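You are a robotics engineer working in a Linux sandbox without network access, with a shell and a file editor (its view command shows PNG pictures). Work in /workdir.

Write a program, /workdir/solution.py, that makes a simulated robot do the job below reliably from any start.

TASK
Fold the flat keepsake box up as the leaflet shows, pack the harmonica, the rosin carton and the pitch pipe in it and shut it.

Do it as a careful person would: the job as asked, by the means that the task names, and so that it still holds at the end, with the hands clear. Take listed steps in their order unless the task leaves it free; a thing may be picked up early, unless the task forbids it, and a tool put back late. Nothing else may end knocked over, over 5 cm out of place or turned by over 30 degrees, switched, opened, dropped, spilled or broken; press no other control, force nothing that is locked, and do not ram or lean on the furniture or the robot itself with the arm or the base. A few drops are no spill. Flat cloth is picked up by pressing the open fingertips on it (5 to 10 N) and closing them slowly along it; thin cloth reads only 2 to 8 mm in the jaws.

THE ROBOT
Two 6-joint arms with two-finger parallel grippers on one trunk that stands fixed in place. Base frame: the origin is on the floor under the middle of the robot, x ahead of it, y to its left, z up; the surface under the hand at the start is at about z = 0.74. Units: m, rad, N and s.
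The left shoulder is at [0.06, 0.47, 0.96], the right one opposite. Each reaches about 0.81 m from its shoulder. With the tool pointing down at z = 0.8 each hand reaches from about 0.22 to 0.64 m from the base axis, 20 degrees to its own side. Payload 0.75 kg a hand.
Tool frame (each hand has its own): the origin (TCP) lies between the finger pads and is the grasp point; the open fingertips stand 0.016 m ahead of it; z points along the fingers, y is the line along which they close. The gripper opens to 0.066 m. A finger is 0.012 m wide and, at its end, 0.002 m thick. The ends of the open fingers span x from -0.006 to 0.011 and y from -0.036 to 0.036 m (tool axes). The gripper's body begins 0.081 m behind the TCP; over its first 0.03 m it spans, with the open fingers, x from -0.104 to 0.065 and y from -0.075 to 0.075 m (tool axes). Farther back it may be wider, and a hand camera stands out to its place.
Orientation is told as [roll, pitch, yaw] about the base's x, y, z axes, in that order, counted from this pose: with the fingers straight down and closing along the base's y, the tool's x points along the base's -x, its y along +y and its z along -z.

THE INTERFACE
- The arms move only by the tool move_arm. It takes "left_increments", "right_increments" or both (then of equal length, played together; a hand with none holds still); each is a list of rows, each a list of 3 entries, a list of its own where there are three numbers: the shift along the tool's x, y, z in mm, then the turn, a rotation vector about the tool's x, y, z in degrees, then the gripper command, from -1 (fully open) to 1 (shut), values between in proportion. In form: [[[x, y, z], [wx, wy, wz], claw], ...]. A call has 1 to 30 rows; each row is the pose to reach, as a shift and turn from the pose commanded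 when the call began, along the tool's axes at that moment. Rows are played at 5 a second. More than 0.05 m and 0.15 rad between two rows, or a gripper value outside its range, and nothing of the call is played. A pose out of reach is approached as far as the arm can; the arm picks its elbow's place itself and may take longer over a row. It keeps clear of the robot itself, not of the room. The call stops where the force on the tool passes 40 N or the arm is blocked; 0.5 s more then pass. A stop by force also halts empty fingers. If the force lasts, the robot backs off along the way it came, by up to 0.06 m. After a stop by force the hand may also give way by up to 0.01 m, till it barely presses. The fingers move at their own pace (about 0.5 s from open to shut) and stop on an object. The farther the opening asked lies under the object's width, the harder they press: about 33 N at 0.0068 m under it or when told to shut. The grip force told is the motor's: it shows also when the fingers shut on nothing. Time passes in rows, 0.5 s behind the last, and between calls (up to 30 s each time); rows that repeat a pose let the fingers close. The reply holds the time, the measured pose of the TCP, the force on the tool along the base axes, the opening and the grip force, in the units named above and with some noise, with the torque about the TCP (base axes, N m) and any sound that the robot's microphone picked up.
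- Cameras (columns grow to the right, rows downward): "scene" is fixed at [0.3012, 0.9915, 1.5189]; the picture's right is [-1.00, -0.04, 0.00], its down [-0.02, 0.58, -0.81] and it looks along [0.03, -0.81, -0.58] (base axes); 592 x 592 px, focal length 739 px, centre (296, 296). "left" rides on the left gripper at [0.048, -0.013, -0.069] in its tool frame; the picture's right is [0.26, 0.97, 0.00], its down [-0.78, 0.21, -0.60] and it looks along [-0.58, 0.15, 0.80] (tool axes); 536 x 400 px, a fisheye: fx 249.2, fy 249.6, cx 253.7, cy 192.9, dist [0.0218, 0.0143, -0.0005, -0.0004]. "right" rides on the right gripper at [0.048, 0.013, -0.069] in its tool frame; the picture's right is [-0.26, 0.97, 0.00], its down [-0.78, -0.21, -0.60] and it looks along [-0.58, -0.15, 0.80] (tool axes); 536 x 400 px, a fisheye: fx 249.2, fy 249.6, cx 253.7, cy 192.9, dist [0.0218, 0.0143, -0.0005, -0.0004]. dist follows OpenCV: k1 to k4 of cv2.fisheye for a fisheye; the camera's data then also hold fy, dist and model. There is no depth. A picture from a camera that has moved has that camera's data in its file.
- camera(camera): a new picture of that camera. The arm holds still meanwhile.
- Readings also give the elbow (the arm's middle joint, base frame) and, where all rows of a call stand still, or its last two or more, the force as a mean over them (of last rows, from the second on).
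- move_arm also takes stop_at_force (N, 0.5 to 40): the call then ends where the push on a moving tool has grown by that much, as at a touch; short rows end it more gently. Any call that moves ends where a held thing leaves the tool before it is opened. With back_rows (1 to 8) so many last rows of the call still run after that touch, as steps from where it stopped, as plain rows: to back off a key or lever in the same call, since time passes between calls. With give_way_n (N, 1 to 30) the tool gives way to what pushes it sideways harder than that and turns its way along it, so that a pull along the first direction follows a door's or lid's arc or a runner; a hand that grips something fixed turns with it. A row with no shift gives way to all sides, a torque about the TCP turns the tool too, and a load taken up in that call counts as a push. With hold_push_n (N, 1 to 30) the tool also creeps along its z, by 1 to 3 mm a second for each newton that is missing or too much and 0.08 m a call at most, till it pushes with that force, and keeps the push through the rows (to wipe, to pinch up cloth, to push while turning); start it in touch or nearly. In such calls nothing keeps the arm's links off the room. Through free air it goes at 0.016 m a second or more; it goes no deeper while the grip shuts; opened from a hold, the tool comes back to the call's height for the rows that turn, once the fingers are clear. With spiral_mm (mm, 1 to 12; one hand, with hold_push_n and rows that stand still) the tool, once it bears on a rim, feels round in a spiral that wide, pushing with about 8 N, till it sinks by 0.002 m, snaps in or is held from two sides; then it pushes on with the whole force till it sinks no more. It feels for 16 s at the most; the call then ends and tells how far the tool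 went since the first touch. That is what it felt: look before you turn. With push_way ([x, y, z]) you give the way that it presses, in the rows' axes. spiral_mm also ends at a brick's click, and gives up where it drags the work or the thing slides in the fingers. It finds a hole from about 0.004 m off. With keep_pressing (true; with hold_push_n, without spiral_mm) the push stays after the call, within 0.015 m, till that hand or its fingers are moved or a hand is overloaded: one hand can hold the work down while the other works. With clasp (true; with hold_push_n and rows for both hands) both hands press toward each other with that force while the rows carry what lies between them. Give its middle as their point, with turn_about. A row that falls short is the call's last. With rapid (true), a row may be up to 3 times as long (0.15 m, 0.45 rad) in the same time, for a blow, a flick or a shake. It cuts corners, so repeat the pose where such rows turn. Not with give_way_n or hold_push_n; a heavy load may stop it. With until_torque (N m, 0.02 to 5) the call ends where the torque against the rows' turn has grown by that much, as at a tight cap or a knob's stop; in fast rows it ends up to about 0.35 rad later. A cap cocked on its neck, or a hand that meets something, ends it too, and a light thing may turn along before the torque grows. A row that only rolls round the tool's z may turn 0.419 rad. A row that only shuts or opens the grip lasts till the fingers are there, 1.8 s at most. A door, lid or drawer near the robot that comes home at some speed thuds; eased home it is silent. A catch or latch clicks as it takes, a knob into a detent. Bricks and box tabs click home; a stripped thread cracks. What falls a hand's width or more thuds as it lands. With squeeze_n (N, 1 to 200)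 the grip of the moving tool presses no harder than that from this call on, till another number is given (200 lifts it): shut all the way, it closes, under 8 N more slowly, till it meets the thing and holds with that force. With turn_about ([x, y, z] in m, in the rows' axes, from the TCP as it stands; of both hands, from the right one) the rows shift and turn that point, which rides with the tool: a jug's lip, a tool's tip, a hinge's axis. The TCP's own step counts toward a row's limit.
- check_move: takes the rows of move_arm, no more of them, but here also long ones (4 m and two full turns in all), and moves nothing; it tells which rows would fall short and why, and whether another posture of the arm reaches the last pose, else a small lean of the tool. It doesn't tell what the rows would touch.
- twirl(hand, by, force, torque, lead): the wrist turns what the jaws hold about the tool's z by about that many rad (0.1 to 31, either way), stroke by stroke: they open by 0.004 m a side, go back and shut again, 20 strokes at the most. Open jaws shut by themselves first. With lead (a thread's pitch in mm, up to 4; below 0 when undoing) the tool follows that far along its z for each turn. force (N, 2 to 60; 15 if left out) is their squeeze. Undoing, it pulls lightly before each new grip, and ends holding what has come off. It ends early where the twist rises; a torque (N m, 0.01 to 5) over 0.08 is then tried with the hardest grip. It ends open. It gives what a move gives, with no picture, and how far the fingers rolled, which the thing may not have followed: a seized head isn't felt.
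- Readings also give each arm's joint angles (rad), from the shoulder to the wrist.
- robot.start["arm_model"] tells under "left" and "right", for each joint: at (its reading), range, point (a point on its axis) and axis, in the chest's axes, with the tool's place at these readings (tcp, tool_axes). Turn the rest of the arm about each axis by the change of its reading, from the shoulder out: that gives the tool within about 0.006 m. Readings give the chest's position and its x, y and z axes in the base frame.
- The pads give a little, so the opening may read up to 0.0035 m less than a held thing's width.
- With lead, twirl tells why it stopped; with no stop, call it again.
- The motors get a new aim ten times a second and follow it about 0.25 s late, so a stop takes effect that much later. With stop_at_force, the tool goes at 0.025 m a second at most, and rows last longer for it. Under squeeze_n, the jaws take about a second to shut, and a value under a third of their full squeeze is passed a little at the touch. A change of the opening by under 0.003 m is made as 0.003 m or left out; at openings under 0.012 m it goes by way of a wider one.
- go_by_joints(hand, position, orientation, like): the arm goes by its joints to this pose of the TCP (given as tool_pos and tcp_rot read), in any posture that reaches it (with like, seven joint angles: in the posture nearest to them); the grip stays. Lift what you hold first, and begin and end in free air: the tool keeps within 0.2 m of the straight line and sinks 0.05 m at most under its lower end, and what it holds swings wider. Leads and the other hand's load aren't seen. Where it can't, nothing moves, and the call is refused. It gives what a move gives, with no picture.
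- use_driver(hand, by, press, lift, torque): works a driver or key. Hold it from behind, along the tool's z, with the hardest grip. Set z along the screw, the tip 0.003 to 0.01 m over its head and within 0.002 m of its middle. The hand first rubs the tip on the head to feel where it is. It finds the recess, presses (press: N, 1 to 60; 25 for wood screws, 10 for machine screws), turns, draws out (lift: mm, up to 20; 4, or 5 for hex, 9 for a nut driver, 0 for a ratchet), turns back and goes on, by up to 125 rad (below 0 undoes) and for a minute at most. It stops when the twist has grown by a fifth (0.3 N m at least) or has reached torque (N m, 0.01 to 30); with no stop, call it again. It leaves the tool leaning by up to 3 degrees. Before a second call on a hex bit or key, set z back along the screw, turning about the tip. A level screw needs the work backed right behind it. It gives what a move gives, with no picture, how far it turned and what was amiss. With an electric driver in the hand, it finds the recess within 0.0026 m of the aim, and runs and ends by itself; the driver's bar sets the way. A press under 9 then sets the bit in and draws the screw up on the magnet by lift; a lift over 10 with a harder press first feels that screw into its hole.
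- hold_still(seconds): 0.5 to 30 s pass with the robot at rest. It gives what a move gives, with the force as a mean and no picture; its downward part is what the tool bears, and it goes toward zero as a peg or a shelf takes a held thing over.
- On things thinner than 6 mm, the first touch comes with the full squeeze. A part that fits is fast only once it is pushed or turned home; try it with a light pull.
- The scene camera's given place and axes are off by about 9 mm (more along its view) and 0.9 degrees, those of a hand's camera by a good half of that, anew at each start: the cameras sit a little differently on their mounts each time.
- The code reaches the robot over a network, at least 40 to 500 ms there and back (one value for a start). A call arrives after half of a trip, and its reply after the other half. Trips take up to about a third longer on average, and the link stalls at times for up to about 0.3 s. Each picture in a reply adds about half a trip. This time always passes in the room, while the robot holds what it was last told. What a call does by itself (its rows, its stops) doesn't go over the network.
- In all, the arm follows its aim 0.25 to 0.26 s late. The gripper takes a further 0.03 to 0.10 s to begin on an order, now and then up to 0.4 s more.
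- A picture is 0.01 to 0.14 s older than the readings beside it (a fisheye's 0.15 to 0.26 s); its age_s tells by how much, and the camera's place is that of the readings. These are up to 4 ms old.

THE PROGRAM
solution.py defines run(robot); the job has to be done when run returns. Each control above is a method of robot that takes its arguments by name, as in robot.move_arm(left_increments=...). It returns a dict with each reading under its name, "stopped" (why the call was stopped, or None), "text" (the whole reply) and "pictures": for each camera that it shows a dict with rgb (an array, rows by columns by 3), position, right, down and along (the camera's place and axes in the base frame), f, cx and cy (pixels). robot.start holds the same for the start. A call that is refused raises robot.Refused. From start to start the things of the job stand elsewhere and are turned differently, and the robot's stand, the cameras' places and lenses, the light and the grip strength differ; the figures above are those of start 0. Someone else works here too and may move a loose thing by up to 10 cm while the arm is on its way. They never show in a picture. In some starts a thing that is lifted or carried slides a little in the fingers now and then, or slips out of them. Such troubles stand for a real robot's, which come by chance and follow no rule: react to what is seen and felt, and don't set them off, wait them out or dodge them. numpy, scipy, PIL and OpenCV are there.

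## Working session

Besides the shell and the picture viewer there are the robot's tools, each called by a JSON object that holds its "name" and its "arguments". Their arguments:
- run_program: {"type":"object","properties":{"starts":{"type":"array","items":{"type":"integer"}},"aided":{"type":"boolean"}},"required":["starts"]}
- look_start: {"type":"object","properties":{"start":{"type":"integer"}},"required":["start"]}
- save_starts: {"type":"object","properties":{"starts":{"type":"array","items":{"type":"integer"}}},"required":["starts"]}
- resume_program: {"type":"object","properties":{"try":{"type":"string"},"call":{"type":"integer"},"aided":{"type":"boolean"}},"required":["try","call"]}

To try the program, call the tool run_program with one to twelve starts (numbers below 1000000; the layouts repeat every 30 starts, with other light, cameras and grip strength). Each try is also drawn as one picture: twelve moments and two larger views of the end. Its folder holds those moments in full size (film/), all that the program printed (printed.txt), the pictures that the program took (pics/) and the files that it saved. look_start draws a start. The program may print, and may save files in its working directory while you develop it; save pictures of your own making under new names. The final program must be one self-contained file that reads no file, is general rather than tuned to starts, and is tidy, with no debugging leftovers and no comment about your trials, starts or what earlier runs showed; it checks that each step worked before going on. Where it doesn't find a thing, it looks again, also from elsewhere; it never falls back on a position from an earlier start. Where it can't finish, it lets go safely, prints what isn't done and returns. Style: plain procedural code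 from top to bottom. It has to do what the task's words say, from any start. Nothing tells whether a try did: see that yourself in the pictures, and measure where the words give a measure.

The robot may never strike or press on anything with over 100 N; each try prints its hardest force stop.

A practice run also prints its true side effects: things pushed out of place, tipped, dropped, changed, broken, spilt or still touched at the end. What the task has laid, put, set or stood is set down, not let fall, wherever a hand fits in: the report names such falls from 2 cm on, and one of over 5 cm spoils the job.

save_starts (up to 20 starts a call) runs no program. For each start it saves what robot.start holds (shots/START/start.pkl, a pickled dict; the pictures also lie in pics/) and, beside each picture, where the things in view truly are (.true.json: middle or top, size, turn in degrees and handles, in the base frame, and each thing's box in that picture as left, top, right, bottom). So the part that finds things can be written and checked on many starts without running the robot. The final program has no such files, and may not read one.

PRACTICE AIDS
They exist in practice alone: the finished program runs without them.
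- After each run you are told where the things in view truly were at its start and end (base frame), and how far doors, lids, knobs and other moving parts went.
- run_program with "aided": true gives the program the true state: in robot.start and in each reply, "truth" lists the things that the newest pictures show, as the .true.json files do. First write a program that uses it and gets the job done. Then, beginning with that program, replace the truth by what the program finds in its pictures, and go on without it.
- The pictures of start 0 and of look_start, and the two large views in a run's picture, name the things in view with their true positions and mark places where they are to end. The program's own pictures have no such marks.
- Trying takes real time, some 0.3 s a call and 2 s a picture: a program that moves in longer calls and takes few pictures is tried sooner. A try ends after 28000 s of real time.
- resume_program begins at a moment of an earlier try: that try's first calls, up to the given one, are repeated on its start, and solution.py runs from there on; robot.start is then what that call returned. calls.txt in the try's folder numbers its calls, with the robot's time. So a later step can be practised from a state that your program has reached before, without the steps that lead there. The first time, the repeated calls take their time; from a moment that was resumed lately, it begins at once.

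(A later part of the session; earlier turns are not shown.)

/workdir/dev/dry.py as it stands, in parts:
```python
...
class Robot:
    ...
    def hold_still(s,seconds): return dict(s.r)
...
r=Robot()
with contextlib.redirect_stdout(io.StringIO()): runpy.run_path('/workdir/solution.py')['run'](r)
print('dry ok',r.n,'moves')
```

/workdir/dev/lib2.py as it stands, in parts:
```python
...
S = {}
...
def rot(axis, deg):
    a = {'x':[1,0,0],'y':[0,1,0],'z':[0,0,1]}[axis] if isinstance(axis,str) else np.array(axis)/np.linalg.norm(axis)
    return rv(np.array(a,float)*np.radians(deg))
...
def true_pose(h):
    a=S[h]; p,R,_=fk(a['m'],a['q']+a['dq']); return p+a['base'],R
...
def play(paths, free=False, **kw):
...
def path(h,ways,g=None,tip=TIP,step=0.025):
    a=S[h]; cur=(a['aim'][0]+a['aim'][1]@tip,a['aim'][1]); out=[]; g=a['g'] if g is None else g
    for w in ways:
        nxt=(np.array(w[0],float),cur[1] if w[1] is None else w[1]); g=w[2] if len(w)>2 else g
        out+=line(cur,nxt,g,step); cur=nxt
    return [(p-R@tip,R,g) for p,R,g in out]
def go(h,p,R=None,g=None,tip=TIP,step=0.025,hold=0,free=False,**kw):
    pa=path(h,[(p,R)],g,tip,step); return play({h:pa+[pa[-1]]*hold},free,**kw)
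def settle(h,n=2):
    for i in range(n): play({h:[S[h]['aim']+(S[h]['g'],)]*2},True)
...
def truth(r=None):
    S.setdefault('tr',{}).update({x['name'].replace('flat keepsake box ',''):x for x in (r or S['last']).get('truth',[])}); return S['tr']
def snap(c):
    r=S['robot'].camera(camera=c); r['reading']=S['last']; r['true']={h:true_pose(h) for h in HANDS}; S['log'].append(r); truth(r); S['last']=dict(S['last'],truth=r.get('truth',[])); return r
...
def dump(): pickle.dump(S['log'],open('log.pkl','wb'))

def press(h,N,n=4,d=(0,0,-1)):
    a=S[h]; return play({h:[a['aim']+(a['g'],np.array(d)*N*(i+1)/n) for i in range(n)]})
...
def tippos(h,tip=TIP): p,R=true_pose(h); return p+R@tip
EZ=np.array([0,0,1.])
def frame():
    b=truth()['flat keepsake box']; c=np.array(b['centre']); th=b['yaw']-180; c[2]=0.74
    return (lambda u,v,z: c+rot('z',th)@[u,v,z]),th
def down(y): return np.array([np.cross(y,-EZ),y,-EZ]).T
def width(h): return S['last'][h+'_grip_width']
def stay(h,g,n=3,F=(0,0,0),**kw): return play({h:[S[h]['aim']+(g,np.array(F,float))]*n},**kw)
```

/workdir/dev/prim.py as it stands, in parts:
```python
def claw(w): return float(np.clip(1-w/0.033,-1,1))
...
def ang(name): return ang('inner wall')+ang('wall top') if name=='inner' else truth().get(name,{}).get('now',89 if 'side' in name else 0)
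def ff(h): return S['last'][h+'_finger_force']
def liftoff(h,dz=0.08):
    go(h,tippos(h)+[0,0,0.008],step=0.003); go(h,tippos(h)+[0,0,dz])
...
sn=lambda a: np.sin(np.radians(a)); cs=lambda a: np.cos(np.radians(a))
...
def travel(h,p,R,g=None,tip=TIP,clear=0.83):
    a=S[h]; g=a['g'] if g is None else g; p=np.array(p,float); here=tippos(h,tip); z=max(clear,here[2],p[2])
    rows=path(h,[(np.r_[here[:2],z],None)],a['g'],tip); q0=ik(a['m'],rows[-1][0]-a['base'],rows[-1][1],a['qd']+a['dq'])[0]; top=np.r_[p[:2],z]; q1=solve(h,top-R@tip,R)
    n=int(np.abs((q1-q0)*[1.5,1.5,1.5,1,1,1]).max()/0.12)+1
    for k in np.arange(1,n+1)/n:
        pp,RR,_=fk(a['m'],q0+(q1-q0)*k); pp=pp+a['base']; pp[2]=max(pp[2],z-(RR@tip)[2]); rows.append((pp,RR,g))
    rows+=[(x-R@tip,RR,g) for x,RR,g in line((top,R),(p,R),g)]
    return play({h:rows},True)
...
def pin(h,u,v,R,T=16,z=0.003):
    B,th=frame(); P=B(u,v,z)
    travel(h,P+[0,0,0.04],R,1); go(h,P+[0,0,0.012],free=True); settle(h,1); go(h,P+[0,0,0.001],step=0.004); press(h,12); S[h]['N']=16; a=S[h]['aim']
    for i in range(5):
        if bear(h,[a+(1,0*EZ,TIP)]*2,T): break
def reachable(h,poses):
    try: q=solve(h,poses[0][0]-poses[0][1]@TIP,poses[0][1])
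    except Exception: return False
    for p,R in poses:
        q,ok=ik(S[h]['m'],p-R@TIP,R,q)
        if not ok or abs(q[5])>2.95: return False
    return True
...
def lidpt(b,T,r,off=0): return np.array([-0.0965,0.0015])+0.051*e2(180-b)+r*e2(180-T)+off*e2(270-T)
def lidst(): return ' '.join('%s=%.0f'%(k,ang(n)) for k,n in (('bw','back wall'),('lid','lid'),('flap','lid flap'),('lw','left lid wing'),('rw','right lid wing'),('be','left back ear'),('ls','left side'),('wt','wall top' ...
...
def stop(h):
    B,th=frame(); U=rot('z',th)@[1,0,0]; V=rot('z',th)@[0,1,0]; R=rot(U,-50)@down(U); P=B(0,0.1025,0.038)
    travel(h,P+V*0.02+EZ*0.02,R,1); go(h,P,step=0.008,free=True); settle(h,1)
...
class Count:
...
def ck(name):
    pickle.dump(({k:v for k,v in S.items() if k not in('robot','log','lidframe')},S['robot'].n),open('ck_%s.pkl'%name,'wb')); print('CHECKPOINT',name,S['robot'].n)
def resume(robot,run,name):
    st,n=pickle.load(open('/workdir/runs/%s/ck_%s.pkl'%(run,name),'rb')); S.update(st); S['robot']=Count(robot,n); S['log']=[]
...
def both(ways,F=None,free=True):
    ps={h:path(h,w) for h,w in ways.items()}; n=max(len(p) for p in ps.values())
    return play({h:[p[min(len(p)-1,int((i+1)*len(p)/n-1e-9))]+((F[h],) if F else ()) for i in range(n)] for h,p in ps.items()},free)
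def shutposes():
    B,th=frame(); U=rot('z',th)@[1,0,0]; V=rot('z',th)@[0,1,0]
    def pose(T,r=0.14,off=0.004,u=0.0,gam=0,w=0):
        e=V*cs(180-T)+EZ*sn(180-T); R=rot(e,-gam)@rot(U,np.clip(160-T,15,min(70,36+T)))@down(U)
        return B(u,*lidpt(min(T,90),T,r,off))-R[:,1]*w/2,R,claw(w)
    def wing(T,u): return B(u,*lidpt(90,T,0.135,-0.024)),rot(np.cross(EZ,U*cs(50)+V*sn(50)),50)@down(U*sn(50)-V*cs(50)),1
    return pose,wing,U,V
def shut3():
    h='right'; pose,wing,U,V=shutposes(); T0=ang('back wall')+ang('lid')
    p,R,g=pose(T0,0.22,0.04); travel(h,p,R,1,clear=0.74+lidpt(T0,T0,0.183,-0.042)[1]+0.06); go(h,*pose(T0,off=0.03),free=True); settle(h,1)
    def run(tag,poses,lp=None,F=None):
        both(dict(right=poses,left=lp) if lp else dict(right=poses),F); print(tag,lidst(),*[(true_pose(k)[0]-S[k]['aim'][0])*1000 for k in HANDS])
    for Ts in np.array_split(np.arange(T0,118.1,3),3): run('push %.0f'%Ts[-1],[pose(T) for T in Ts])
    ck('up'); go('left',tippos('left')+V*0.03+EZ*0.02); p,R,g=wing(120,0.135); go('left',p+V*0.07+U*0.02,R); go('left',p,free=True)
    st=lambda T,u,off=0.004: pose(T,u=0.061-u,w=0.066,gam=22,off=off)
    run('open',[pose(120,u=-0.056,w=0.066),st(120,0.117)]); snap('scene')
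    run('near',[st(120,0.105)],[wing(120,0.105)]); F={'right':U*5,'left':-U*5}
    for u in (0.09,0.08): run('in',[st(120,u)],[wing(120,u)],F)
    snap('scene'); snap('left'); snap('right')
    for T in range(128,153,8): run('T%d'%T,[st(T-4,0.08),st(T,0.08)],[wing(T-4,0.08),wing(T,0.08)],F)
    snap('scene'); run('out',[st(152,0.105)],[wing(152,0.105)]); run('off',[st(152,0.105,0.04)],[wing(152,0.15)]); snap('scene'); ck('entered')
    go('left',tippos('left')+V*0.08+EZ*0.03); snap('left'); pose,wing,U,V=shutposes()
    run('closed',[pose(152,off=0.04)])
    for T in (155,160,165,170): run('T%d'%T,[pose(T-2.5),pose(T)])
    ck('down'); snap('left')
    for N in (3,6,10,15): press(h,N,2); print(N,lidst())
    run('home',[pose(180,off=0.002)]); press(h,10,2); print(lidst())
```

{"name": "resume_program", "arguments": {"try": "057_start19", "call": 948, "aided": true}}

```text
start 19: the program crashed; ended at 1450 s after 16 calls; force stops 0; side effects: none; picture: runs/060_start19/film.png
truly, at the start (base frame, m): flat keepsake box middle [0.386, -0.026, 0.741], turned 179.0 degrees; harmonica middle [0.341, 0.387, 0.749], turned -59.0 degrees; flat keepsake box inside top [0.386, -0.027, 0.743], turned 179.0 degrees; rosin carton middle [0.276, 0.246, 0.749], turned -162.0 degrees; pitch pipe middle [0.443, 0.278, 0.748], turned 76.0 degrees; flat keepsake box right side middle [0.269, -0.023, 0.741], turned to 0.0 degrees (shut 90.0, open 0.0); flat keepsake box right front ear middle [0.272, 0.1, 0.741], turned to -0.0 degrees (shut 90.0, open 0.0); flat keepsake box front wall middle [0.389, 0.097, 0.741], turned to -0.0 degrees (shut 90.0, open 0.0); flat keepsake box wall top middle [0.39, 0.125, 0.741], turned to -0.0 degrees (shut 90.0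, open 0.0); flat keepsake box inner wall middle [0.39, 0.154, 0.741], turned to 0.0 degrees (shut 90.0, open 0.0); flat keepsake box right back ear middle [0.266, -0.144, 0.741], turned to 0.0 degrees (shut 90.0, open 0.0); flat keepsake box back wall middle [0.383, -0.148, 0.741], turned to -0.0 degrees (shut 90.0, open 0.0); flat keepsake box left side middle [0.503, -0.029, 0.741], turned to 0.0 degrees (shut 90.0, open 0.0); flat keepsake box left front ear middle [0.506, 0.094, 0.741], turned to -0.0 degrees (shut 90.0, open 0.0); flat keepsake box left back ear middle [0.5, -0.15, 0.741], turned to 0.0 degrees (shut 90.0, open 0.0); flat keepsake box right lid wing middle [0.272, -0.265, 0.741], turned to 0.0 degrees (shut 90.0, open 0.0)
truly, at the end (base frame, m): flat keepsake box middle [0.356, -0.048, 0.741], turned -165.0 degrees; harmonica middle [0.341, 0.387, 0.749], turned -59.0 degrees; flat keepsake box inside top [0.356, -0.05, 0.743], turned -165.0 degrees; rosin carton middle [0.276, 0.246, 0.749], turned -162.0 degrees; pitch pipe middle [0.443, 0.278, 0.748], turned 76.0 degrees; flat keepsake box wall top middle [0.332, 0.042, 0.793], turned to 87.5 degrees (shut 90.0, open 0.0); flat keepsake box front wall middle [0.331, 0.046, 0.767], turned to 89.4 degrees (shut 90.0, open 0.0); flat keepsake box inner wall middle [0.333, 0.039, 0.768], turned to 91.7 degrees (shut 90.0, open 0.0); flat keepsake box left front ear middle [0.392, 0.058, 0.767], turned to 89.6 degrees (shut 90.0, open 0.0); flat keepsake box left side middle [0.445, -0.024, 0.767], turned to 89.8 degrees (shut 90.0, open 0.0); flat keepsake box left back ear middle [0.44, -0.119, 0.767], turned to 96.4 degrees (shut 90.0, open 0.0); flat keepsake box right side middle [0.267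, -0.072, 0.767], turned to 89.1 degrees (shut 90.0, open 0.0); flat keepsake box back wall middle [0.387, -0.164, 0.751], turned to 22.8 degrees (shut 90.0, open 0.0); flat keepsake box right back ear middle [0.318, -0.152, 0.767], turned to 95.4 degrees (shut 90.0, open 0.0); flat keepsake box left lid wing middle [0.509, -0.242, 0.81], turned to 55.8 degrees (shut 90.0, open 0.0); flat keepsake box lid middle [0.415, -0.27, 0.794], turned to -2.1 degrees (shut 90.0, open 0.0)
truly, parts that move: flat keepsake box right side turns from 90 (shut) to 0 (open) degrees: 0 at the start, 0 to 89.1 on the way, 89.1 at the end; flat keepsake box right front ear turns from 90 (shut) to 0 (open) degrees: -0 at the start, -0 to -0 on the way, -0 at the end; flat keepsake box front wall turns from 90 (shut) to 0 (open) degrees: -0 at the start, -0 to 89.4 on the way, 89.4 at the end; flat keepsake box wall top turns from 90 (shut) to 0 (open) degrees: -0 at the start, -0 to 87.5 on the way, 87.5 at the end; flat keepsake box inner wall turns from 90 (shut) to 0 (open) degrees: 0 at the start, 0 to 91.7 on the way, 91.7 at the end; flat keepsake box right back ear turns from 90 (shut) to 0 (open) degrees: 0 at the start, 0 to 95.5 on the way, 95.4 at the end; flat keepsake box back wall turns from 90 (shut) to 0 (open) degrees: -0 at the start, -0 to 23.7 on the way, 22.8 at the end; flat keepsake box left side turns from 90 (shut) to 0 (open) degrees: 0 at the start, 0 to 89.9 on the way, 89.8 at the end
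shifted bw=23 fw=89 iw=92 lbe=96 lfe=90 llw=56 ls=90 lid=-2 lf=93 rbe=95 rfe=90 rlw=60 rs=89 wt=88 | [0.356, -0.048, 0.741] -165.0 0
CHECKPOINT placed 960
Traceback (most recent call last):
  File "solution.py", line 364, in run
    stop('left'); snap('left'); shut3(); snap('scene'); snap('left')
                                ~~~~~^^
  File "solution.py", line 342, in shut3
    p,R,g=pose(T0,0.22,0.04); travel(h,p,R,1,clear=0.74+lidpt(T0,T0,0.183,-0.042)[1]+0.06); go(h,*pose(T0,off=0.03),free=True); settle(h,1)
                              ~~~~~~^^^^^^^^^^^^^^^^^^^^^^^^^^^^^^^^^^^^^^^^^^^^^^^^^^^^^^
  File "solution.py", line 161, in travel
    return play({h:rows},True)
  File "solution.py", line 55, in play
    if not ok: raise Exception('unreachable %s %s %s'%(h,p*1000,qn))
               ^^^^^^^^^^^^^^^^^^^^^^^^^^^^^^^^^^^^^^^^^^^^^^^^^^^^^
Exception: unreachable right [451.  -56.7 939.5] [ 0.8  1.   0.4 -0.1  1.8 -1. ]
```

```bash
cd /workdir && cut -c1-230 runs/060_start19/printed.txt
```

```text
shifted bw=23 fw=89 iw=92 lbe=96 lfe=90 llw=56 ls=90 lid=-2 lf=93 rbe=95 rfe=90 rlw=60 rs=89 wt=88 | [0.356, -0.048, 0.741] -165.0 0
CHECKPOINT placed 960
Traceback (most recent call last):
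  File "solution.py", line 364, in run
    stop('left'); snap('left'); shut3(); snap('scene'); snap('left')
                                ~~~~~^^
  File "solution.py", line 342, in shut3
    p,R,g=pose(T0,0.22,0.04); travel(h,p,R,1,clear=0.74+lidpt(T0,T0,0.183,-0.042)[1]+0.06); go(h,*pose(T0,off=0.03),free=True); settle(h,1)
                              ~~~~~~^^^^^^^^^^^^^^^^^^^^^^^^^^^^^^^^^^^^^^^^^^^^^^^^^^^^^^
  File "solution.py", line 161, in travel
    return play({h:rows},True)
  File "solution.py", line 55, in play
    if not ok: raise Exception('unreachable %s %s %s'%(h,p*1000,qn))
               ^^^^^^^^^^^^^^^^^^^^^^^^^^^^^^^^^^^^^^^^^^^^^^^^^^^^^
Exception: unreachable right [451.  -56.7 939.5] [ 0.8  1.   0.4 -0.1  1.8 -1. ]
```

```bash
cd /workdir && python3 - <<'EOF'
s=open('dev/dry.py').read()
s=s[:s.index("with contextlib")]+'''G={}; exec(open('/workdir/solution.py').read(),G); old=G['resume']
def res(robot,run,name):
    old(robot,run,name); S=G['S']; r.r=dict(S['last']); r.r['text']=''; r.r['stopped']=None
    for h in L.HANDS: r.cmd[h]=S[h]['cmd']; r.q[h]=S[h]['q']
G['resume']=res
with contextlib.redirect_stdout(io.StringIO()): G['run'](r)
print('dry ok',r.n,'moves')
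'''
open('dev/dry.py','w').write(s)
EOF
cat > dev/e14.py <<'EOF'
def run(robot):
    resume(robot,'060_start19','placed'); h='right'; t0=time.time(); T=lambda s: print('TIME',s,int(time.time()-t0),S['robot'].n,S['last']['clock'])
    go(h,[0.40,-0.13,0.93])
    stop('left'); snap('left'); shut3(); snap('scene'); snap('left')
    liftoff(h); snap(h); print('off',lidst()); S['robot'].hold_still(seconds=10); snap(h); snap('scene'); print('off',lidst()); T('end')
    dump()
EOF
cat dev/lib2.py dev/prim.py dev/e14.py > solution.py; python3 dev/dry.py 19
```

```text
Traceback (most recent call last):
  File "/workdir/dev/dry.py", line 36, in <module>
    with contextlib.redirect_stdout(io.StringIO()): G['run'](r)
                                                    ~~~~~~~~^^^
  File "<string>", line 363, in run
  File "<string>", line 346, in shut3
  File "<string>", line 106, in go
  File "<string>", line 55, in play
Exception: unreachable left [492.7 -12.  910.5] [ 0.6  1.1  0.5  0.8  1.4 -1.5]
```

```bash
cd /workdir && python3 - <<'EOF'
s=open('dev/prim.py').read()
s=s.replace("p,R,g=wing(120,0.135); go('left',p+V*0.07+U*0.02,R)","p,R,g=wing(120,0.12); go('left',p+V*0.07+U*0.005,R)").replace("[wing(152,0.15)]","[wing(152,0.125)]")
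s=s.replace("U*cs(50)+V*sn(50)),50)@down(U*sn(50)-V*cs(50))","U*cs(54)+V*sn(54)),54)@down(U*sn(54)-V*cs(54))")
open('dev/prim.py','w').write(s)
EOF
cat dev/lib2.py dev/prim.py dev/e14.py > solution.py; python3 dev/dry.py 19
```

```text
dry ok 38 moves
```

{"name": "resume_program", "arguments": {"try": "060_start19", "call": 960, "aided": true}}

```text
start 19: the program crashed; ended at 1493 s after 33 calls; force stops 0; side effects: flat box flap is still touched; flat box right dust is still touched; picture: runs/061_start19/film.png
truly, at the start (base frame, m): flat keepsake box middle [0.386, -0.026, 0.741], turned 179.0 degrees; harmonica middle [0.341, 0.387, 0.749], turned -59.0 degrees; flat keepsake box inside top [0.386, -0.027, 0.743], turned 179.0 degrees; rosin carton middle [0.276, 0.246, 0.749], turned -162.0 degrees; pitch pipe middle [0.443, 0.278, 0.748], turned 76.0 degrees; flat keepsake box right side middle [0.269, -0.023, 0.741], turned to 0.0 degrees (shut 90.0, open 0.0); flat keepsake box right front ear middle [0.272, 0.1, 0.741], turned to -0.0 degrees (shut 90.0, open 0.0); flat keepsake box front wall middle [0.389, 0.097, 0.741], turned to -0.0 degrees (shut 90.0, open 0.0); flat keepsake box wall top middle [0.39, 0.125, 0.741], turned to -0.0 degrees (shut 90.0, open 0.0); flat keepsake box inner wall middle [0.39, 0.154, 0.741], turned to 0.0 degrees (shut 90.0, open 0.0); flat keepsake box right back ear middle [0.266, -0.144, 0.741], turned to 0.0 degrees (shut 90.0, open 0.0); flat keepsake box back wall middle [0.383, -0.148, 0.741], turned to -0.0 degrees (shut 90.0, open 0.0); flat keepsake box left side middle [0.503, -0.029, 0.741], turned to 0.0 degrees (shut 90.0, open 0.0); flat keepsake box left front ear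 middle [0.506, 0.094, 0.741], turned to -0.0 degrees (shut 90.0, open 0.0); flat keepsake box left back ear middle [0.5, -0.15, 0.741], turned to 0.0 degrees (shut 90.0, open 0.0); flat keepsake box right lid wing middle [0.272, -0.265, 0.741], turned to 0.0 degrees (shut 90.0, open 0.0)
truly, at the end (base frame, m): flat keepsake box middle [0.358, 0.244, 0.761], turned 162.0 degrees; harmonica middle [0.342, 0.404, 0.749], turned -49.0 degrees; flat keepsake box inside top [0.357, 0.242, 0.762], turned 162.0 degrees; rosin carton middle [0.287, 0.39, 0.749], turned 169.0 degrees; flat keepsake box lid flap middle [0.241, -0.026, 0.888], turned to 90.3 degrees (shut 90.0, open 0.0); flat keepsake box left back ear middle [0.383, 0.14, 0.799], turned to 96.0 degrees (shut 90.0, open 0.0); flat keepsake box left lid wing middle [0.365, 0.013, 0.864], turned to 55.9 degrees (shut 90.0, open 0.0); flat keepsake box lid middle [0.275, 0.037, 0.828], turned to -1.3 degrees (shut 90.0, open 0.0); flat keepsake box left side middle [0.437, 0.218, 0.805], turned to 89.8 degrees (shut 90.0, open 0.0); flat keepsake box back wall middle [0.318, 0.131, 0.773], turned to 29.4 degrees (shut 90.0, open 0.0); flat keepsake box right lid wing middle [0.184, 0.072, 0.824], turned to 61.1 degrees (shut 90.0, open 0.0); flat keepsake box right back ear middle [0.265, 0.178, 0.773], turned to 95.1 degrees (shut 90.0, open 0.0); flat keepsake box wall top middle [0.376, 0.336, 0.811], turned to 87.4 degrees (shut 90.0, open 0.0); flat keepsake box inner wall middle [0.38, 0.331, 0.786], turned to 91.8 degrees (shut 90.0, open 0.0); flat keepsake box right side middle [0.267, 0.273, 0.766], turned to 89.1 degrees (shut 90.0, open 0.0); box leaflet middle [0.759, -0.119, 0.873], turned -92.0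 degrees
truly, parts that move: flat keepsake box right side turns from 90 (shut) to 0 (open) degrees: 0 at the start, 0 to 89.1 on the way, 89.1 at the end; flat keepsake box right front ear turns from 90 (shut) to 0 (open) degrees: -0 at the start, -0 to -0 on the way, -0 at the end; flat keepsake box front wall turns from 90 (shut) to 0 (open) degrees: -0 at the start, -0 to 89.4 on the way, 89.4 at the end; flat keepsake box wall top turns from 90 (shut) to 0 (open) degrees: -0 at the start, -0 to 87.5 on the way, 87.4 at the end; flat keepsake box inner wall turns from 90 (shut) to 0 (open) degrees: 0 at the start, 0 to 91.8 on the way, 91.8 at the end; flat keepsake box right back ear turns from 90 (shut) to 0 (open) degrees: 0 at the start, 0 to 95.5 on the way, 95.1 at the end; flat keepsake box back wall turns from 90 (shut) to 0 (open) degrees: -0 at the start, -0 to 77.9 on the way, 29.4 at the end; flat keepsake box left side turns from 90 (shut) to 0 (open) degrees: 0 at the start, 0 to 89.9 on the way, 89.8 at the end
s=90 wt=87 [0.356, -0.046, 0.813] -165.0 48 [ 1.9 -3.9  5.3] [2.2 0.2 2.4]
CHECKPOINT up 972
open bw=51 lid=3 flap=93 lw=56 rw=60 be=96 ls=90 wt=87 [0.29, 0.152, 0.742] -168.0 0 [-1.6 -1.8  3. ] [-2.   1.9  1.6]
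near bw=50 lid=3 flap=93 lw=56 rw=60 be=96 ls=90 wt=87 [0.295, 0.156, 0.741] -166.0 0 [ 1.1  0.2 -4.3] [ 1.   0.3 -0.2]
in bw=49 lid=3 flap=93 lw=90 rw=61 be=96 ls=90 wt=87 [0.307, 0.161, 0.743] -166.0 1 [ 2.9  4.5 -2.8] [0.1 0.  0.5]
in bw=49 lid=3 flap=93 lw=92 rw=61 be=96 ls=90 wt=87 [0.316, 0.166, 0.743] -168.0 1 [13.8  9.5  0.3] [-6.7  3.1 -1.2]
T128 bw=45 lid=3 flap=93 lw=92 rw=60 be=96 ls=90 wt=87 [0.311, 0.19, 0.742] -168.0 0 [14.2 10.3  3.1] [-1.9 -0.3 -0.7]
T136 bw=39 lid=4 flap=93 lw=98 rw=60 be=96 ls=90 wt=87 [0.315, 0.223, 0.746] -173.0 3 [9.4 5.9 3.2] [1.6 0.4 1.1]
T144 bw=34 lid=0 flap=93 lw=59 rw=60 be=96 ls=90 wt=87 [0.309, 0.248, 0.742] 173.0 0 [-34.7 -28.1   6.2] [18.1 -6.   5.3]
T152 bw=30 lid=-0 flap=93 lw=56 rw=60 be=96 ls=90 wt=87 [0.312, 0.265, 0.741] 172.0 0 [-4.  -3.  -0.9] [18.9 -7.7  3.6]
out bw=29 lid=-1 flap=91 lw=56 rw=63 be=96 ls=90 wt=87 [0.327, 0.26, 0.744] 166.0 2 [15.4 11.  -0.1] [20.2 -9.2  1.8]
off bw=29 lid=-1 flap=90 lw=56 rw=61 be=96 ls=90 wt=87 [0.357, 0.244, 0.761] 162.0 12 [ 2.  -0.   0.7] [ 1.9 -0.9  1. ]
CHECKPOINT entered 991
Traceback (most recent call last):
  File "solution.py", line 363, in run
    stop('left'); snap('left'); shut3(); snap('scene'); snap('left')
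                                ~~~~~^^
  File "solution.py", line 355, in shut3
    run('closed',[pose(152,off=0.04)])
    ~~~^^^^^^^^^^^^^^^^^^^^^^^^^^^^^^^
  File "solution.py", line 344, in run
    both(dict(right=poses,left=lp) if lp else dict(right=poses),F); print(tag,lidst(),*[(true_pose(k)[0]-S[k]['aim'][0])*1000 for k in HANDS])
    ~~~~^^^^^^^^^^^^^^^^^^^^^^^^^^^^^^^^^^^^^^^^^^^^^^^^^^^^^^^^^^
  File "solution.py", line 332, in both
    return play({h:[p[min(len(p)-1,int((i+1)*len(p)/n-1e-9))]+((F[h],) if F else ()) for i in range(n)] for h,p in ps.items()},free)
  File "solution.py", line 55, in play
    if not ok: raise Exception('unreachable %s %s %s'%(h,p*1000,qn))
               ^^^^^^^^^^^^^^^^^^^^^^^^^^^^^^^^^^^^^^^^^^^^^^^^^^^^^
Exception: unreachable right [326.6 126.7 903.5] [ 1.2  1.2  0.1 -0.1  1.6  2.9]
```

```bash
cd /workdir && cut -c1-230 runs/061_start19/printed.txt | head -14
```

```text
push 51 bw=51 lid=2 flap=93 lw=56 rw=60 be=96 ls=90 wt=87 [0.357, -0.05, 0.742] -165.0 0 [ 1.7 -3.9  4.3] [-0.1 -1.4  1.5]
push 84 bw=64 lid=4 flap=93 lw=56 rw=60 be=96 ls=90 wt=87 [0.359, -0.06, 0.77] -165.0 17 [ 1.9 -3.8  4.7] [ 1.1 -1.8  1. ]
push 117 bw=78 lid=1 flap=93 lw=56 rw=60 be=96 ls=90 wt=87 [0.356, -0.046, 0.813] -165.0 48 [ 1.9 -3.9  5.3] [2.2 0.2 2.4]
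CHECKPOINT up 972
open bw=51 lid=3 flap=93 lw=56 rw=60 be=96 ls=90 wt=87 [0.29, 0.152, 0.742] -168.0 0 [-1.6 -1.8  3. ] [-2.   1.9  1.6]
near bw=50 lid=3 flap=93 lw=56 rw=60 be=96 ls=90 wt=87 [0.295, 0.156, 0.741] -166.0 0 [ 1.1  0.2 -4.3] [ 1.   0.3 -0.2]
in bw=49 lid=3 flap=93 lw=90 rw=61 be=96 ls=90 wt=87 [0.307, 0.161, 0.743] -166.0 1 [ 2.9  4.5 -2.8] [0.1 0.  0.5]
in bw=49 lid=3 flap=93 lw=92 rw=61 be=96 ls=90 wt=87 [0.316, 0.166, 0.743] -168.0 1 [13.8  9.5  0.3] [-6.7  3.1 -1.2]
T128 bw=45 lid=3 flap=93 lw=92 rw=60 be=96 ls=90 wt=87 [0.311, 0.19, 0.742] -168.0 0 [14.2 10.3  3.1] [-1.9 -0.3 -0.7]
T136 bw=39 lid=4 flap=93 lw=98 rw=60 be=96 ls=90 wt=87 [0.315, 0.223, 0.746] -173.0 3 [9.4 5.9 3.2] [1.6 0.4 1.1]
T144 bw=34 lid=0 flap=93 lw=59 rw=60 be=96 ls=90 wt=87 [0.309, 0.248, 0.742] 173.0 0 [-34.7 -28.1   6.2] [18.1 -6.   5.3]
T152 bw=30 lid=-0 flap=93 lw=56 rw=60 be=96 ls=90 wt=87 [0.312, 0.265, 0.741] 172.0 0 [-4.  -3.  -0.9] [18.9 -7.7  3.6]
out bw=29 lid=-1 flap=91 lw=56 rw=63 be=96 ls=90 wt=87 [0.327, 0.26, 0.744] 166.0 2 [15.4 11.  -0.1] [20.2 -9.2  1.8]
off bw=29 lid=-1 flap=90 lw=56 rw=61 be=96 ls=90 wt=87 [0.357, 0.244, 0.761] 162.0 12 [ 2.  -0.   0.7] [ 1.9 -0.9  1. ]
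```

```bash
cd /workdir && cat >> dev/prim.py <<'EOF'
def rimpin():
    B,th=frame(); U=rot('z',th)@[1,0,0]; pin('left',0,0.093,rot(U,-45)@down(U),14,0.056)
def pushup(T0):
    h='right'; pose,wing,U,V=shutposes()
    p,R,g=pose(T0,0.22,0.04); travel(h,p,R,1,clear=0.74+lidpt(T0,T0,0.183,-0.042)[1]+0.06); go(h,*pose(T0,off=0.03),free=True); settle(h,1)
    for Ts in np.array_split(np.arange(T0,121.1,3),3): play({h:path(h,[pose(T) for T in Ts])},True); print('push %.0f'%Ts[-1],lidst())
def pack(name,u,v,w,N):
    h='left'; it=truth()[name]; B,th=frame(); c=np.array(it['centre']); U=rot('z',th)@[1,0,0]; dst=B(u,v,0.0085)
    d=rot('z',it['yaw'])@[0,1,0] if name!='pitch pipe' else U; c[2]=0.745; tilt=12
    opts=[(s,k) for s in (1,-1) for k in (1,-1) if reachable(h,[(c,rot(s*k*d,-tilt*s)@down(s*k*d))]) and reachable(h,[(dst,rot(s*U,-tilt*s)@down(s*U))])]
    s,k=min(opts,key=lambda o: np.cross(o[1]*d,EZ)@[0,-1,0]*-1+0.1*o[0]); R=rot(k*d,-tilt)@down(s*k*d); R1=rot(U,-tilt)@down(s*U); print(name,opts,s,k)
    travel(h,c+EZ*0.06,R,claw(min(w+0.03,0.066)),clear=0.86); go(h,c+EZ*0.025,free=True); settle(h,1); snap(h); go(h,c,step=0.008); stay(h,1,6,squeeze_n=N); print('held',width(h),ff(h))
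    travel(h,dst+EZ*0.075,R1,clear=0.85); settle(h,1); print('carried',width(h),truth()[name]['centre']); go(h,dst+EZ*0.012,step=0.012,free=True); go(h,dst,step=0.004); stay(h,claw(min(w+0.01,0.066)),3); go(h,dst+EZ*0.08); snap(h)
    x=truth()[name]; print('put',rot('z',-th)@(x['centre']-B(0,0,0))*1000,x['yaw'],x['tilt'])
def shut4():
    h='right'; pose,wing,U,V=shutposes()
    def run(tag,poses,lp=None,F=None):
        both(dict(right=poses,left=lp) if lp else dict(right=poses),F); print(tag,lidst(),*[(true_pose(k)[0]-S[k]['aim'][0])*1000 for k in HANDS])
    st=lambda T,u,off=0.004: pose(T,u=0.061-u,w=0.066,gam=22,off=off)
    run('open',[pose(121,u=-0.056,w=0.066),st(121,0.117)]); ck('up')
    liftoff('left',0.02); p,R,g=wing(121,0.12); go('left',p+V*0.07+U*0.005,R); go('left',p,free=True); snap('scene')
    run('near',[st(121,0.105)],[wing(121,0.105)]); F={'right':U*5,'left':-U*5}
    for u in (0.09,0.08): run('in',[st(121,u)],[wing(121,u)],F)
    snap('scene'); snap('left'); snap('right')
    for T in range(128,153,8): run('T%d'%T,[st(T-4,0.08),st(T,0.08)],[wing(T-4,0.08),wing(T,0.08)],F)
    snap('scene'); run('out',[st(152,0.105)],[wing(152,0.105)]); run('off',[st(152,0.105,0.04)],[wing(152,0.125)]); snap('scene'); ck('entered')
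    go('left',tippos('left')+V*0.08+EZ*0.03); snap('left')
    if ang('lid')<45: return
    pose,wing,U,V=shutposes(); run('closed',[pose(152,off=0.04)])
    for T in (155,160,165,170): run('T%d'%T,[pose(T-2.5),pose(T)])
    ck('down'); snap('left')
    for N in (3,6,10,15): press(h,N,2); print(N,lidst())
    run('home',[pose(180,off=0.002)]); press(h,10,2); print(lidst())
EOF
cat > dev/e14.py <<'EOF'
def run(robot):
    resume(robot,'060_start19','placed'); h='right'; t0=time.time(); T=lambda s: print('TIME',s,int(time.time()-t0),S['robot'].n,S['last']['clock'])
    go(h,[0.40,-0.13,0.93])
    rimpin(); snap('left'); pushup(21); pose=shutposes()[0]; play({h:path(h,[pose(T) for T in np.arange(120,24,-4)])}); snap('scene'); print('rest',lidst()); liftoff('left'); snap('left'); ck('standing'); T('standing')
    pack('harmonica',-0.036,0,0.027,20); pack('rosin carton',0.025,-0.035,0.034,8); pack('pitch pipe',0.022,0.04,0.054,15); ck('packed'); T('packed')
    rimpin(); snap('left')
    for Ts in np.array_split(np.arange(28,121.1,3),3): play({h:path(h,[pose(T) for T in Ts])},True); print('push %.0f'%Ts[-1],lidst())
    shut4(); snap('scene'); snap('left')
    liftoff(h); snap(h); print('off',lidst()); S['robot'].hold_still(seconds=10); snap(h); snap('scene'); print('off',lidst()); T('end')
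    dump()
EOF
cat dev/lib2.py dev/prim.py dev/e14.py > solution.py; python3 dev/dry.py 19
```

```text
Traceback (most recent call last):
  File "/workdir/dev/dry.py", line 36, in <module>
    with contextlib.redirect_stdout(io.StringIO()): G['run'](r)
                                                    ~~~~~~~~^^^
  File "<string>", line 397, in run
  File "<string>", line 371, in pack
  File "<string>", line 161, in travel
  File "<string>", line 55, in play
Exception: unreachable left [387.4 -68.6 874.9] [ 1.   1.1  0.4 -0.   1.5  2.8]
```

```bash
cd /workdir && sed -i "s/c\[2\]=0.745; tilt=12/c[2]=0.745; tilt=16/" dev/prim.py && sed -i "s/pack('harmonica',-0.036,0,0.027,20); pack('rosin carton',0.025,-0.035,0.034,8); pack('pitch pipe',0.022,0.04,0.054,15)/pack('harmonica',0.036,0,0.027,20); pack('rosin carton',-0.025,-0.04,0.034,8); pack('pitch pipe',-0.022,0.032,0.054,15)/" dev/e14.py && cat dev/lib2.py dev/prim.py dev/e14.py > solution.py; python3 dev/dry.py 19
```

```text
dry ok 86 moves
```

{"name": "resume_program", "arguments": {"try": "060_start19", "call": 960, "aided": true}}

```text
start 19: the program ran to its end; ended at 1643 s after 115 calls; force stops 1, the hardest at 40 N; side effects: none; picture: runs/062_start19/film.png
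truly, at the start (base frame, m): flat keepsake box middle [0.386, -0.026, 0.741], turned 179.0 degrees; harmonica middle [0.341, 0.387, 0.749], turned -59.0 degrees; flat keepsake box inside top [0.386, -0.027, 0.743], turned 179.0 degrees; rosin carton middle [0.276, 0.246, 0.749], turned -162.0 degrees; pitch pipe middle [0.443, 0.278, 0.748], turned 76.0 degrees; flat keepsake box right side middle [0.269, -0.023, 0.741], turned to 0.0 degrees (shut 90.0, open 0.0); flat keepsake box right front ear middle [0.272, 0.1, 0.741], turned to -0.0 degrees (shut 90.0, open 0.0); flat keepsake box front wall middle [0.389, 0.097, 0.741], turned to -0.0 degrees (shut 90.0, open 0.0); flat keepsake box wall top middle [0.39, 0.125, 0.741], turned to -0.0 degrees (shut 90.0, open 0.0); flat keepsake box inner wall middle [0.39, 0.154, 0.741], turned to 0.0 degrees (shut 90.0, open 0.0); flat keepsake box right back ear middle [0.266, -0.144, 0.741], turned to 0.0 degrees (shut 90.0, open 0.0); flat keepsake box back wall middle [0.383, -0.148, 0.741], turned to -0.0 degrees (shut 90.0, open 0.0); flat keepsake box left side middle [0.503, -0.029, 0.741], turned to 0.0 degrees (shut 90.0, open 0.0); flat keepsake box left front ear middle [0.506, 0.094, 0.741], turned to -0.0 degrees (shut 90.0, open 0.0); flat keepsake box left back ear middle [0.5, -0.15, 0.741], turned to 0.0 degrees (shut 90.0, open 0.0); flat keepsake box right lid wing middle [0.272, -0.265, 0.741], turned to 0.0 degrees (shut 90.0, open 0.0)
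truly, at the end (base frame, m): flat keepsake box middle [0.357, -0.04, 0.741], turned -169.0 degrees; harmonica middle [0.39, -0.029, 0.752], turned -79.0 degrees; flat keepsake box lid middle [0.358, -0.047, 0.814], turned to 75.7 degrees (shut 90.0, open 0.0); flat keepsake box lid flap middle [0.34, 0.044, 0.816], turned to 91.8 degrees (shut 90.0, open 0.0); flat keepsake box wall top middle [0.339, 0.052, 0.793], turned to 87.6 degrees (shut 90.0, open 0.0); flat keepsake box left lid wing middle [0.443, -0.023, 0.796], turned to 87.8 degrees (shut 90.0, open 0.0); flat keepsake box right lid wing middle [0.27, -0.056, 0.796], turned to 87.5 degrees (shut 90.0, open 0.0); flat keepsake box front wall middle [0.338, 0.055, 0.767], turned to 89.4 degrees (shut 90.0, open 0.0); flat keepsake box inner wall middle [0.34, 0.048, 0.768], turned to 91.6 degrees (shut 90.0, open 0.0); flat keepsake box left side middle [0.447, -0.023, 0.767], turned to 89.6 degrees (shut 90.0, open 0.0); flat keepsake box right side middle [0.266, -0.058, 0.767], turned to 89.1 degrees (shut 90.0, open 0.0); flat keepsake box back wall middle [0.375, -0.135, 0.767], turned to 90.4 degrees (shut 90.0, open 0.0); box leaflet middle [0.759, -0.119, 0.873], turned -92.0 degrees
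truly, parts that move: flat keepsake box right side turns from 90 (shut) to 0 (open) degrees: 0 at the start, 0 to 89.1 on the way, 89.1 at the end; flat keepsake box right front ear turns from 90 (shut) to 0 (open) degrees: -0 at the start, -0 to -0 on the way, -0 at the end; flat keepsake box front wall turns from 90 (shut) to 0 (open) degrees: -0 at the start, -0 to 89.6 on the way, 89.4 at the end; flat keepsake box wall top turns from 90 (shut) to 0 (open) degrees: -0 at the start, -0 to 87.6 on the way, 87.6 at the end; flat keepsake box inner wall turns from 90 (shut) to 0 (open) degrees: 0 at the start, 0 to 91.8 on the way, 91.6 at the end; flat keepsake box right back ear turns from 90 (shut) to 0 (open) degrees: 0 at the start, 0 to 95.4 on the way, 95.4 at the end; flat keepsake box back wall turns from 90 (shut) to 0 (open) degrees: -0 at the start, -0 to 90.7 on the way, 90.4 at the end; flat keepsake box left side turns from 90 (shut) to 0 (open) degrees: 0 at the start, 0 to 89.8 on the way, 89.6 at the end
-4.8] [-2.   0.9 -0.1]
in bw=91 lid=28 flap=93 lw=98 rw=83 be=96 ls=90 wt=87 [0.359, -0.042, 0.742] -166.0 0 [ 0.3  2.3 -1.6] [-0.   1.8  2.3]
in bw=91 lid=28 flap=93 lw=115 rw=90 be=96 ls=90 wt=87 [0.363, -0.041, 0.741] -166.0 0 [ 6.3  4.7 -1.1] [-2.9  0.8  1.1]
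T128 bw=91 lid=34 flap=92 lw=119 rw=104 be=96 ls=90 wt=87 [0.362, -0.043, 0.741] -166.0 0 [ 2.3  2.7 -0.3] [ 2.2 -0.5  0.5]
T136 bw=91 lid=42 flap=92 lw=115 rw=105 be=96 ls=90 wt=87 [0.363, -0.043, 0.741] -166.0 0 [ 5.2  3.3 -1.4] [ 3.9 -1.6  1.5]
T144 bw=91 lid=50 flap=92 lw=113 rw=105 be=96 ls=90 wt=87 [0.364, -0.043, 0.742] -166.0 0 [ 5.1  7.4 -4.4] [ 4.4 -1.5  2.5]
T152 bw=91 lid=58 flap=92 lw=112 rw=105 be=96 ls=90 wt=87 [0.365, -0.044, 0.743] -167.0 1 [ 5.2 10.  -6.2] [ 3.8 -1.4  3. ]
out bw=91 lid=61 flap=92 lw=88 rw=87 be=96 ls=90 wt=87 [0.35, -0.054, 0.741] -168.0 0 [-15.1 -16.3   5.4] [ 4.8 -3.1 -2.9]
off bw=91 lid=61 flap=92 lw=88 rw=87 be=96 ls=90 wt=87 [0.35, -0.054, 0.741] -168.0 0 [-1.3 -3.4  1.5] [ 0.3 -0.2 -0.4]
CHECKPOINT entered 1053
closed bw=91 lid=61 flap=92 lw=88 rw=87 be=96 ls=90 wt=87 [0.35, -0.054, 0.741] -168.0 0 [-6.1 -1.1 -4.3] [ 0.2 -1.4  0.5]
T155 bw=91 lid=63 flap=92 lw=88 rw=87 be=96 ls=90 wt=87 [0.35, -0.053, 0.741] -168.0 0 [-6.2 -1.  -4.1] [-1.7  2.3  0.7]
T160 bw=91 lid=68 flap=92 lw=88 rw=87 be=96 ls=90 wt=87 [0.35, -0.052, 0.741] -168.0 0 [-6.3 -0.9 -3.8] [0.8 2.5 0.2]
T165 bw=91 lid=72 flap=92 lw=88 rw=87 be=96 ls=90 wt=87 [0.35, -0.052, 0.741] -168.0 0 [-6.5 -0.8 -3.9] [ 0.1 -0.8  1.7]
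T170 bw=91 lid=76 flap=92 lw=88 rw=88 be=96 ls=90 wt=87 [0.35, -0.051, 0.741] -168.0 0 [-6.6 -0.7 -3.8] [1.4 0.8 4.9]
CHECKPOINT down 1060
3 bw=91 lid=76 flap=92 lw=88 rw=88 be=96 ls=90 wt=87 [0.351, -0.051, 0.741] -168.0 0
6 bw=90 lid=76 flap=92 lw=88 rw=88 be=96 ls=90 wt=87 [0.351, -0.051, 0.741] -168.0 0
10 bw=90 lid=76 flap=92 lw=88 rw=88 be=96 ls=90 wt=87 [0.351, -0.051, 0.741] -168.0 0
15 bw=89 lid=78 flap=90 lw=88 rw=88 be=96 ls=90 wt=87 [0.351, -0.051, 0.741] -168.0 0
STOPPED stopped in row 2 (right hand): the force on the tool passed its limit at 40 N (the reading [1.8, 0.9, 0.4]
home bw=91 lid=76 flap=92 lw=88 rw=88 be=96 ls=90 wt=88 [0.357, -0.04, 0.741] -169.0 0 [-6.6 -0.5 -2.5] [0. 0. 0.]
bw=91 lid=76 flap=92 lw=88 rw=88 be=96 ls=90 wt=88 [0.357, -0.04, 0.741] -169.0 0
off bw=90 lid=76 flap=92 lw=88 rw=88 be=96 ls=90 wt=88 [0.357, -0.04, 0.741] -169.0 0
off bw=90 lid=76 flap=92 lw=88 rw=88 be=96 ls=90 wt=88 [0.357, -0.04, 0.741] -169.0 0
TIME end 255 1075 1631.4
```

```bash
cd /workdir && cut -c1-200 runs/062_start19/printed.txt | head -32
```

```text
push 54 bw=52 lid=2 flap=93 lw=56 rw=60 be=96 ls=90 wt=87 [0.356, -0.048, 0.742] -165.0 0
push 87 bw=81 lid=7 flap=93 lw=56 rw=60 be=96 ls=90 wt=87 [0.356, -0.048, 0.742] -165.0 0
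push 120 bw=91 lid=28 flap=93 lw=56 rw=60 be=96 ls=90 wt=87 [0.356, -0.048, 0.742] -165.0 0
rest bw=37 lid=8 flap=93 lw=56 rw=60 be=96 ls=90 wt=87 [0.356, -0.048, 0.741] -165.0 0
CHECKPOINT standing 981
TIME standing 53 981 1485.3
harmonica [(1, 1), (1, -1), (-1, 1), (-1, -1)] -1 1
held 0.0264 18.0
carried 0.0264 [0.393, -0.034, 0.83]
put [37.7  5.4 12. ] -74.0 0
rosin carton [(1, 1), (1, -1), (-1, 1), (-1, -1)] -1 1
held 0.0334 5.9
carried 0.0334 [0.344, -0.096, 0.83]
put [-23.5 -41.3  12. ] -75.0 0
pitch pipe [(1, 1), (1, -1), (-1, 1), (-1, -1)] -1 1
held 0.0528 13.1
carried 0.0528 [0.328, -0.015, 0.827]
put [-20.   37.4  11. ] 78.0 0
CHECKPOINT packed 1021
TIME packed 131 1021 1564.5
push 58 bw=52 lid=10 flap=93 lw=56 rw=60 be=96 ls=90 wt=87 [0.356, -0.048, 0.741] -165.0 0
push 91 bw=79 lid=16 flap=93 lw=56 rw=60 be=96 ls=90 wt=87 [0.356, -0.048, 0.741] -165.0 0
push 121 bw=91 lid=29 flap=93 lw=56 rw=60 be=96 ls=90 wt=87 [0.356, -0.048, 0.741] -165.0 0
open bw=91 lid=29 flap=93 lw=56 rw=60 be=96 ls=90 wt=87 [0.356, -0.048, 0.741] -165.0 0 [ 0.7 -0.7  0.2] [0.7 0.3 3.1]
CHECKPOINT up 1034
near bw=91 lid=29 flap=93 lw=58 rw=60 be=96 ls=90 wt=87 [0.355, -0.046, 0.741] -166.0 0 [ 5.1  3.  -4.8] [-2.   0.9 -0.1]
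in bw=91 lid=28 flap=93 lw=98 rw=83 be=96 ls=90 wt=87 [0.359, -0.042, 0.742] -166.0 0 [ 0.3  2.3 -1.6] [-0.   1.8  2.3]
in bw=91 lid=28 flap=93 lw=115 rw=90 be=96 ls=90 wt=87 [0.363, -0.041, 0.741] -166.0 0 [ 6.3  4.7 -1.1] [-2.9  0.8  1.1]
T128 bw=91 lid=34 flap=92 lw=119 rw=104 be=96 ls=90 wt=87 [0.362, -0.043, 0.741] -166.0 0 [ 2.3  2.7 -0.3] [ 2.2 -0.5  0.5]
T136 bw=91 lid=42 flap=92 lw=115 rw=105 be=96 ls=90 wt=87 [0.363, -0.043, 0.741] -166.0 0 [ 5.2  3.3 -1.4] [ 3.9 -1.6  1.5]
T144 bw=91 lid=50 flap=92 lw=113 rw=105 be=96 ls=90 wt=87 [0.364, -0.043, 0.742] -166.0 0 [ 5.1  7.4 -4.4] [ 4.4 -1.5  2.5]
T152 bw=91 lid=58 flap=92 lw=112 rw=105 be=96 ls=90 wt=87 [0.365, -0.044, 0.743] -167.0 1 [ 5.2 10.  -6.2] [ 3.8 -1.4  3. ]
```

```bash
cd /workdir && cat >> dev/prim.py <<'EOF'
def tuck():
    h='right'; pose,wing,U,V=shutposes(); B,th=frame(); R=rot(U,-56)@down(U)
    def run(tag,ways,free=False): both(ways,None,free); print(tag,lidst(),*[(true_pose(k)[0]-S[k]['aim'][0])*1000 for k in HANDS])
    run('ready',dict(right=[pose(152,off=0.03)],left=[(B(0,0.135,0.08),R,1)]),True); settle(h,1); settle('left',1)
    run('163',dict(right=[pose(T) for T in (154,158,161,163.5)],left=[(B(0,0.118,0.073),R,1)]),True); snap('left')
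    go('left',B(0,0.079,0.073),step=0.008); print('tucked',lidst()); snap('scene')
    run('170',dict(right=[pose(T) for T in (165,167,169,171)])); go('left',B(0,0.13,0.08)); print('away',lidst())
    run('179',dict(right=[pose(T) for T in (173,175,177,179,180)]))
    for N in (5,10): press(h,N,2); print(N,lidst(),tippos(h))
EOF
cat > dev/e14.py <<'EOF'
def run(robot):
    resume(robot,'062_start19','entered'); h='right'
    go('left',tippos('left')+[0,0.08,0.03]); snap('left'); tuck(); snap('left')
    liftoff(h); snap(h); print('off',lidst()); go(h,[0.33,-0.2,1.0],down(np.array([1.,0,0]))); go('left',[0.33,0.15,0.95]); S['robot'].hold_still(seconds=20); snap(h); snap('left'); snap('scene'); print('off',lidst())
    dump()
EOF
cat dev/lib2.py dev/prim.py dev/e14.py > solution.py; python3 dev/dry.py 19
```

```text
dry ok 15 moves
```

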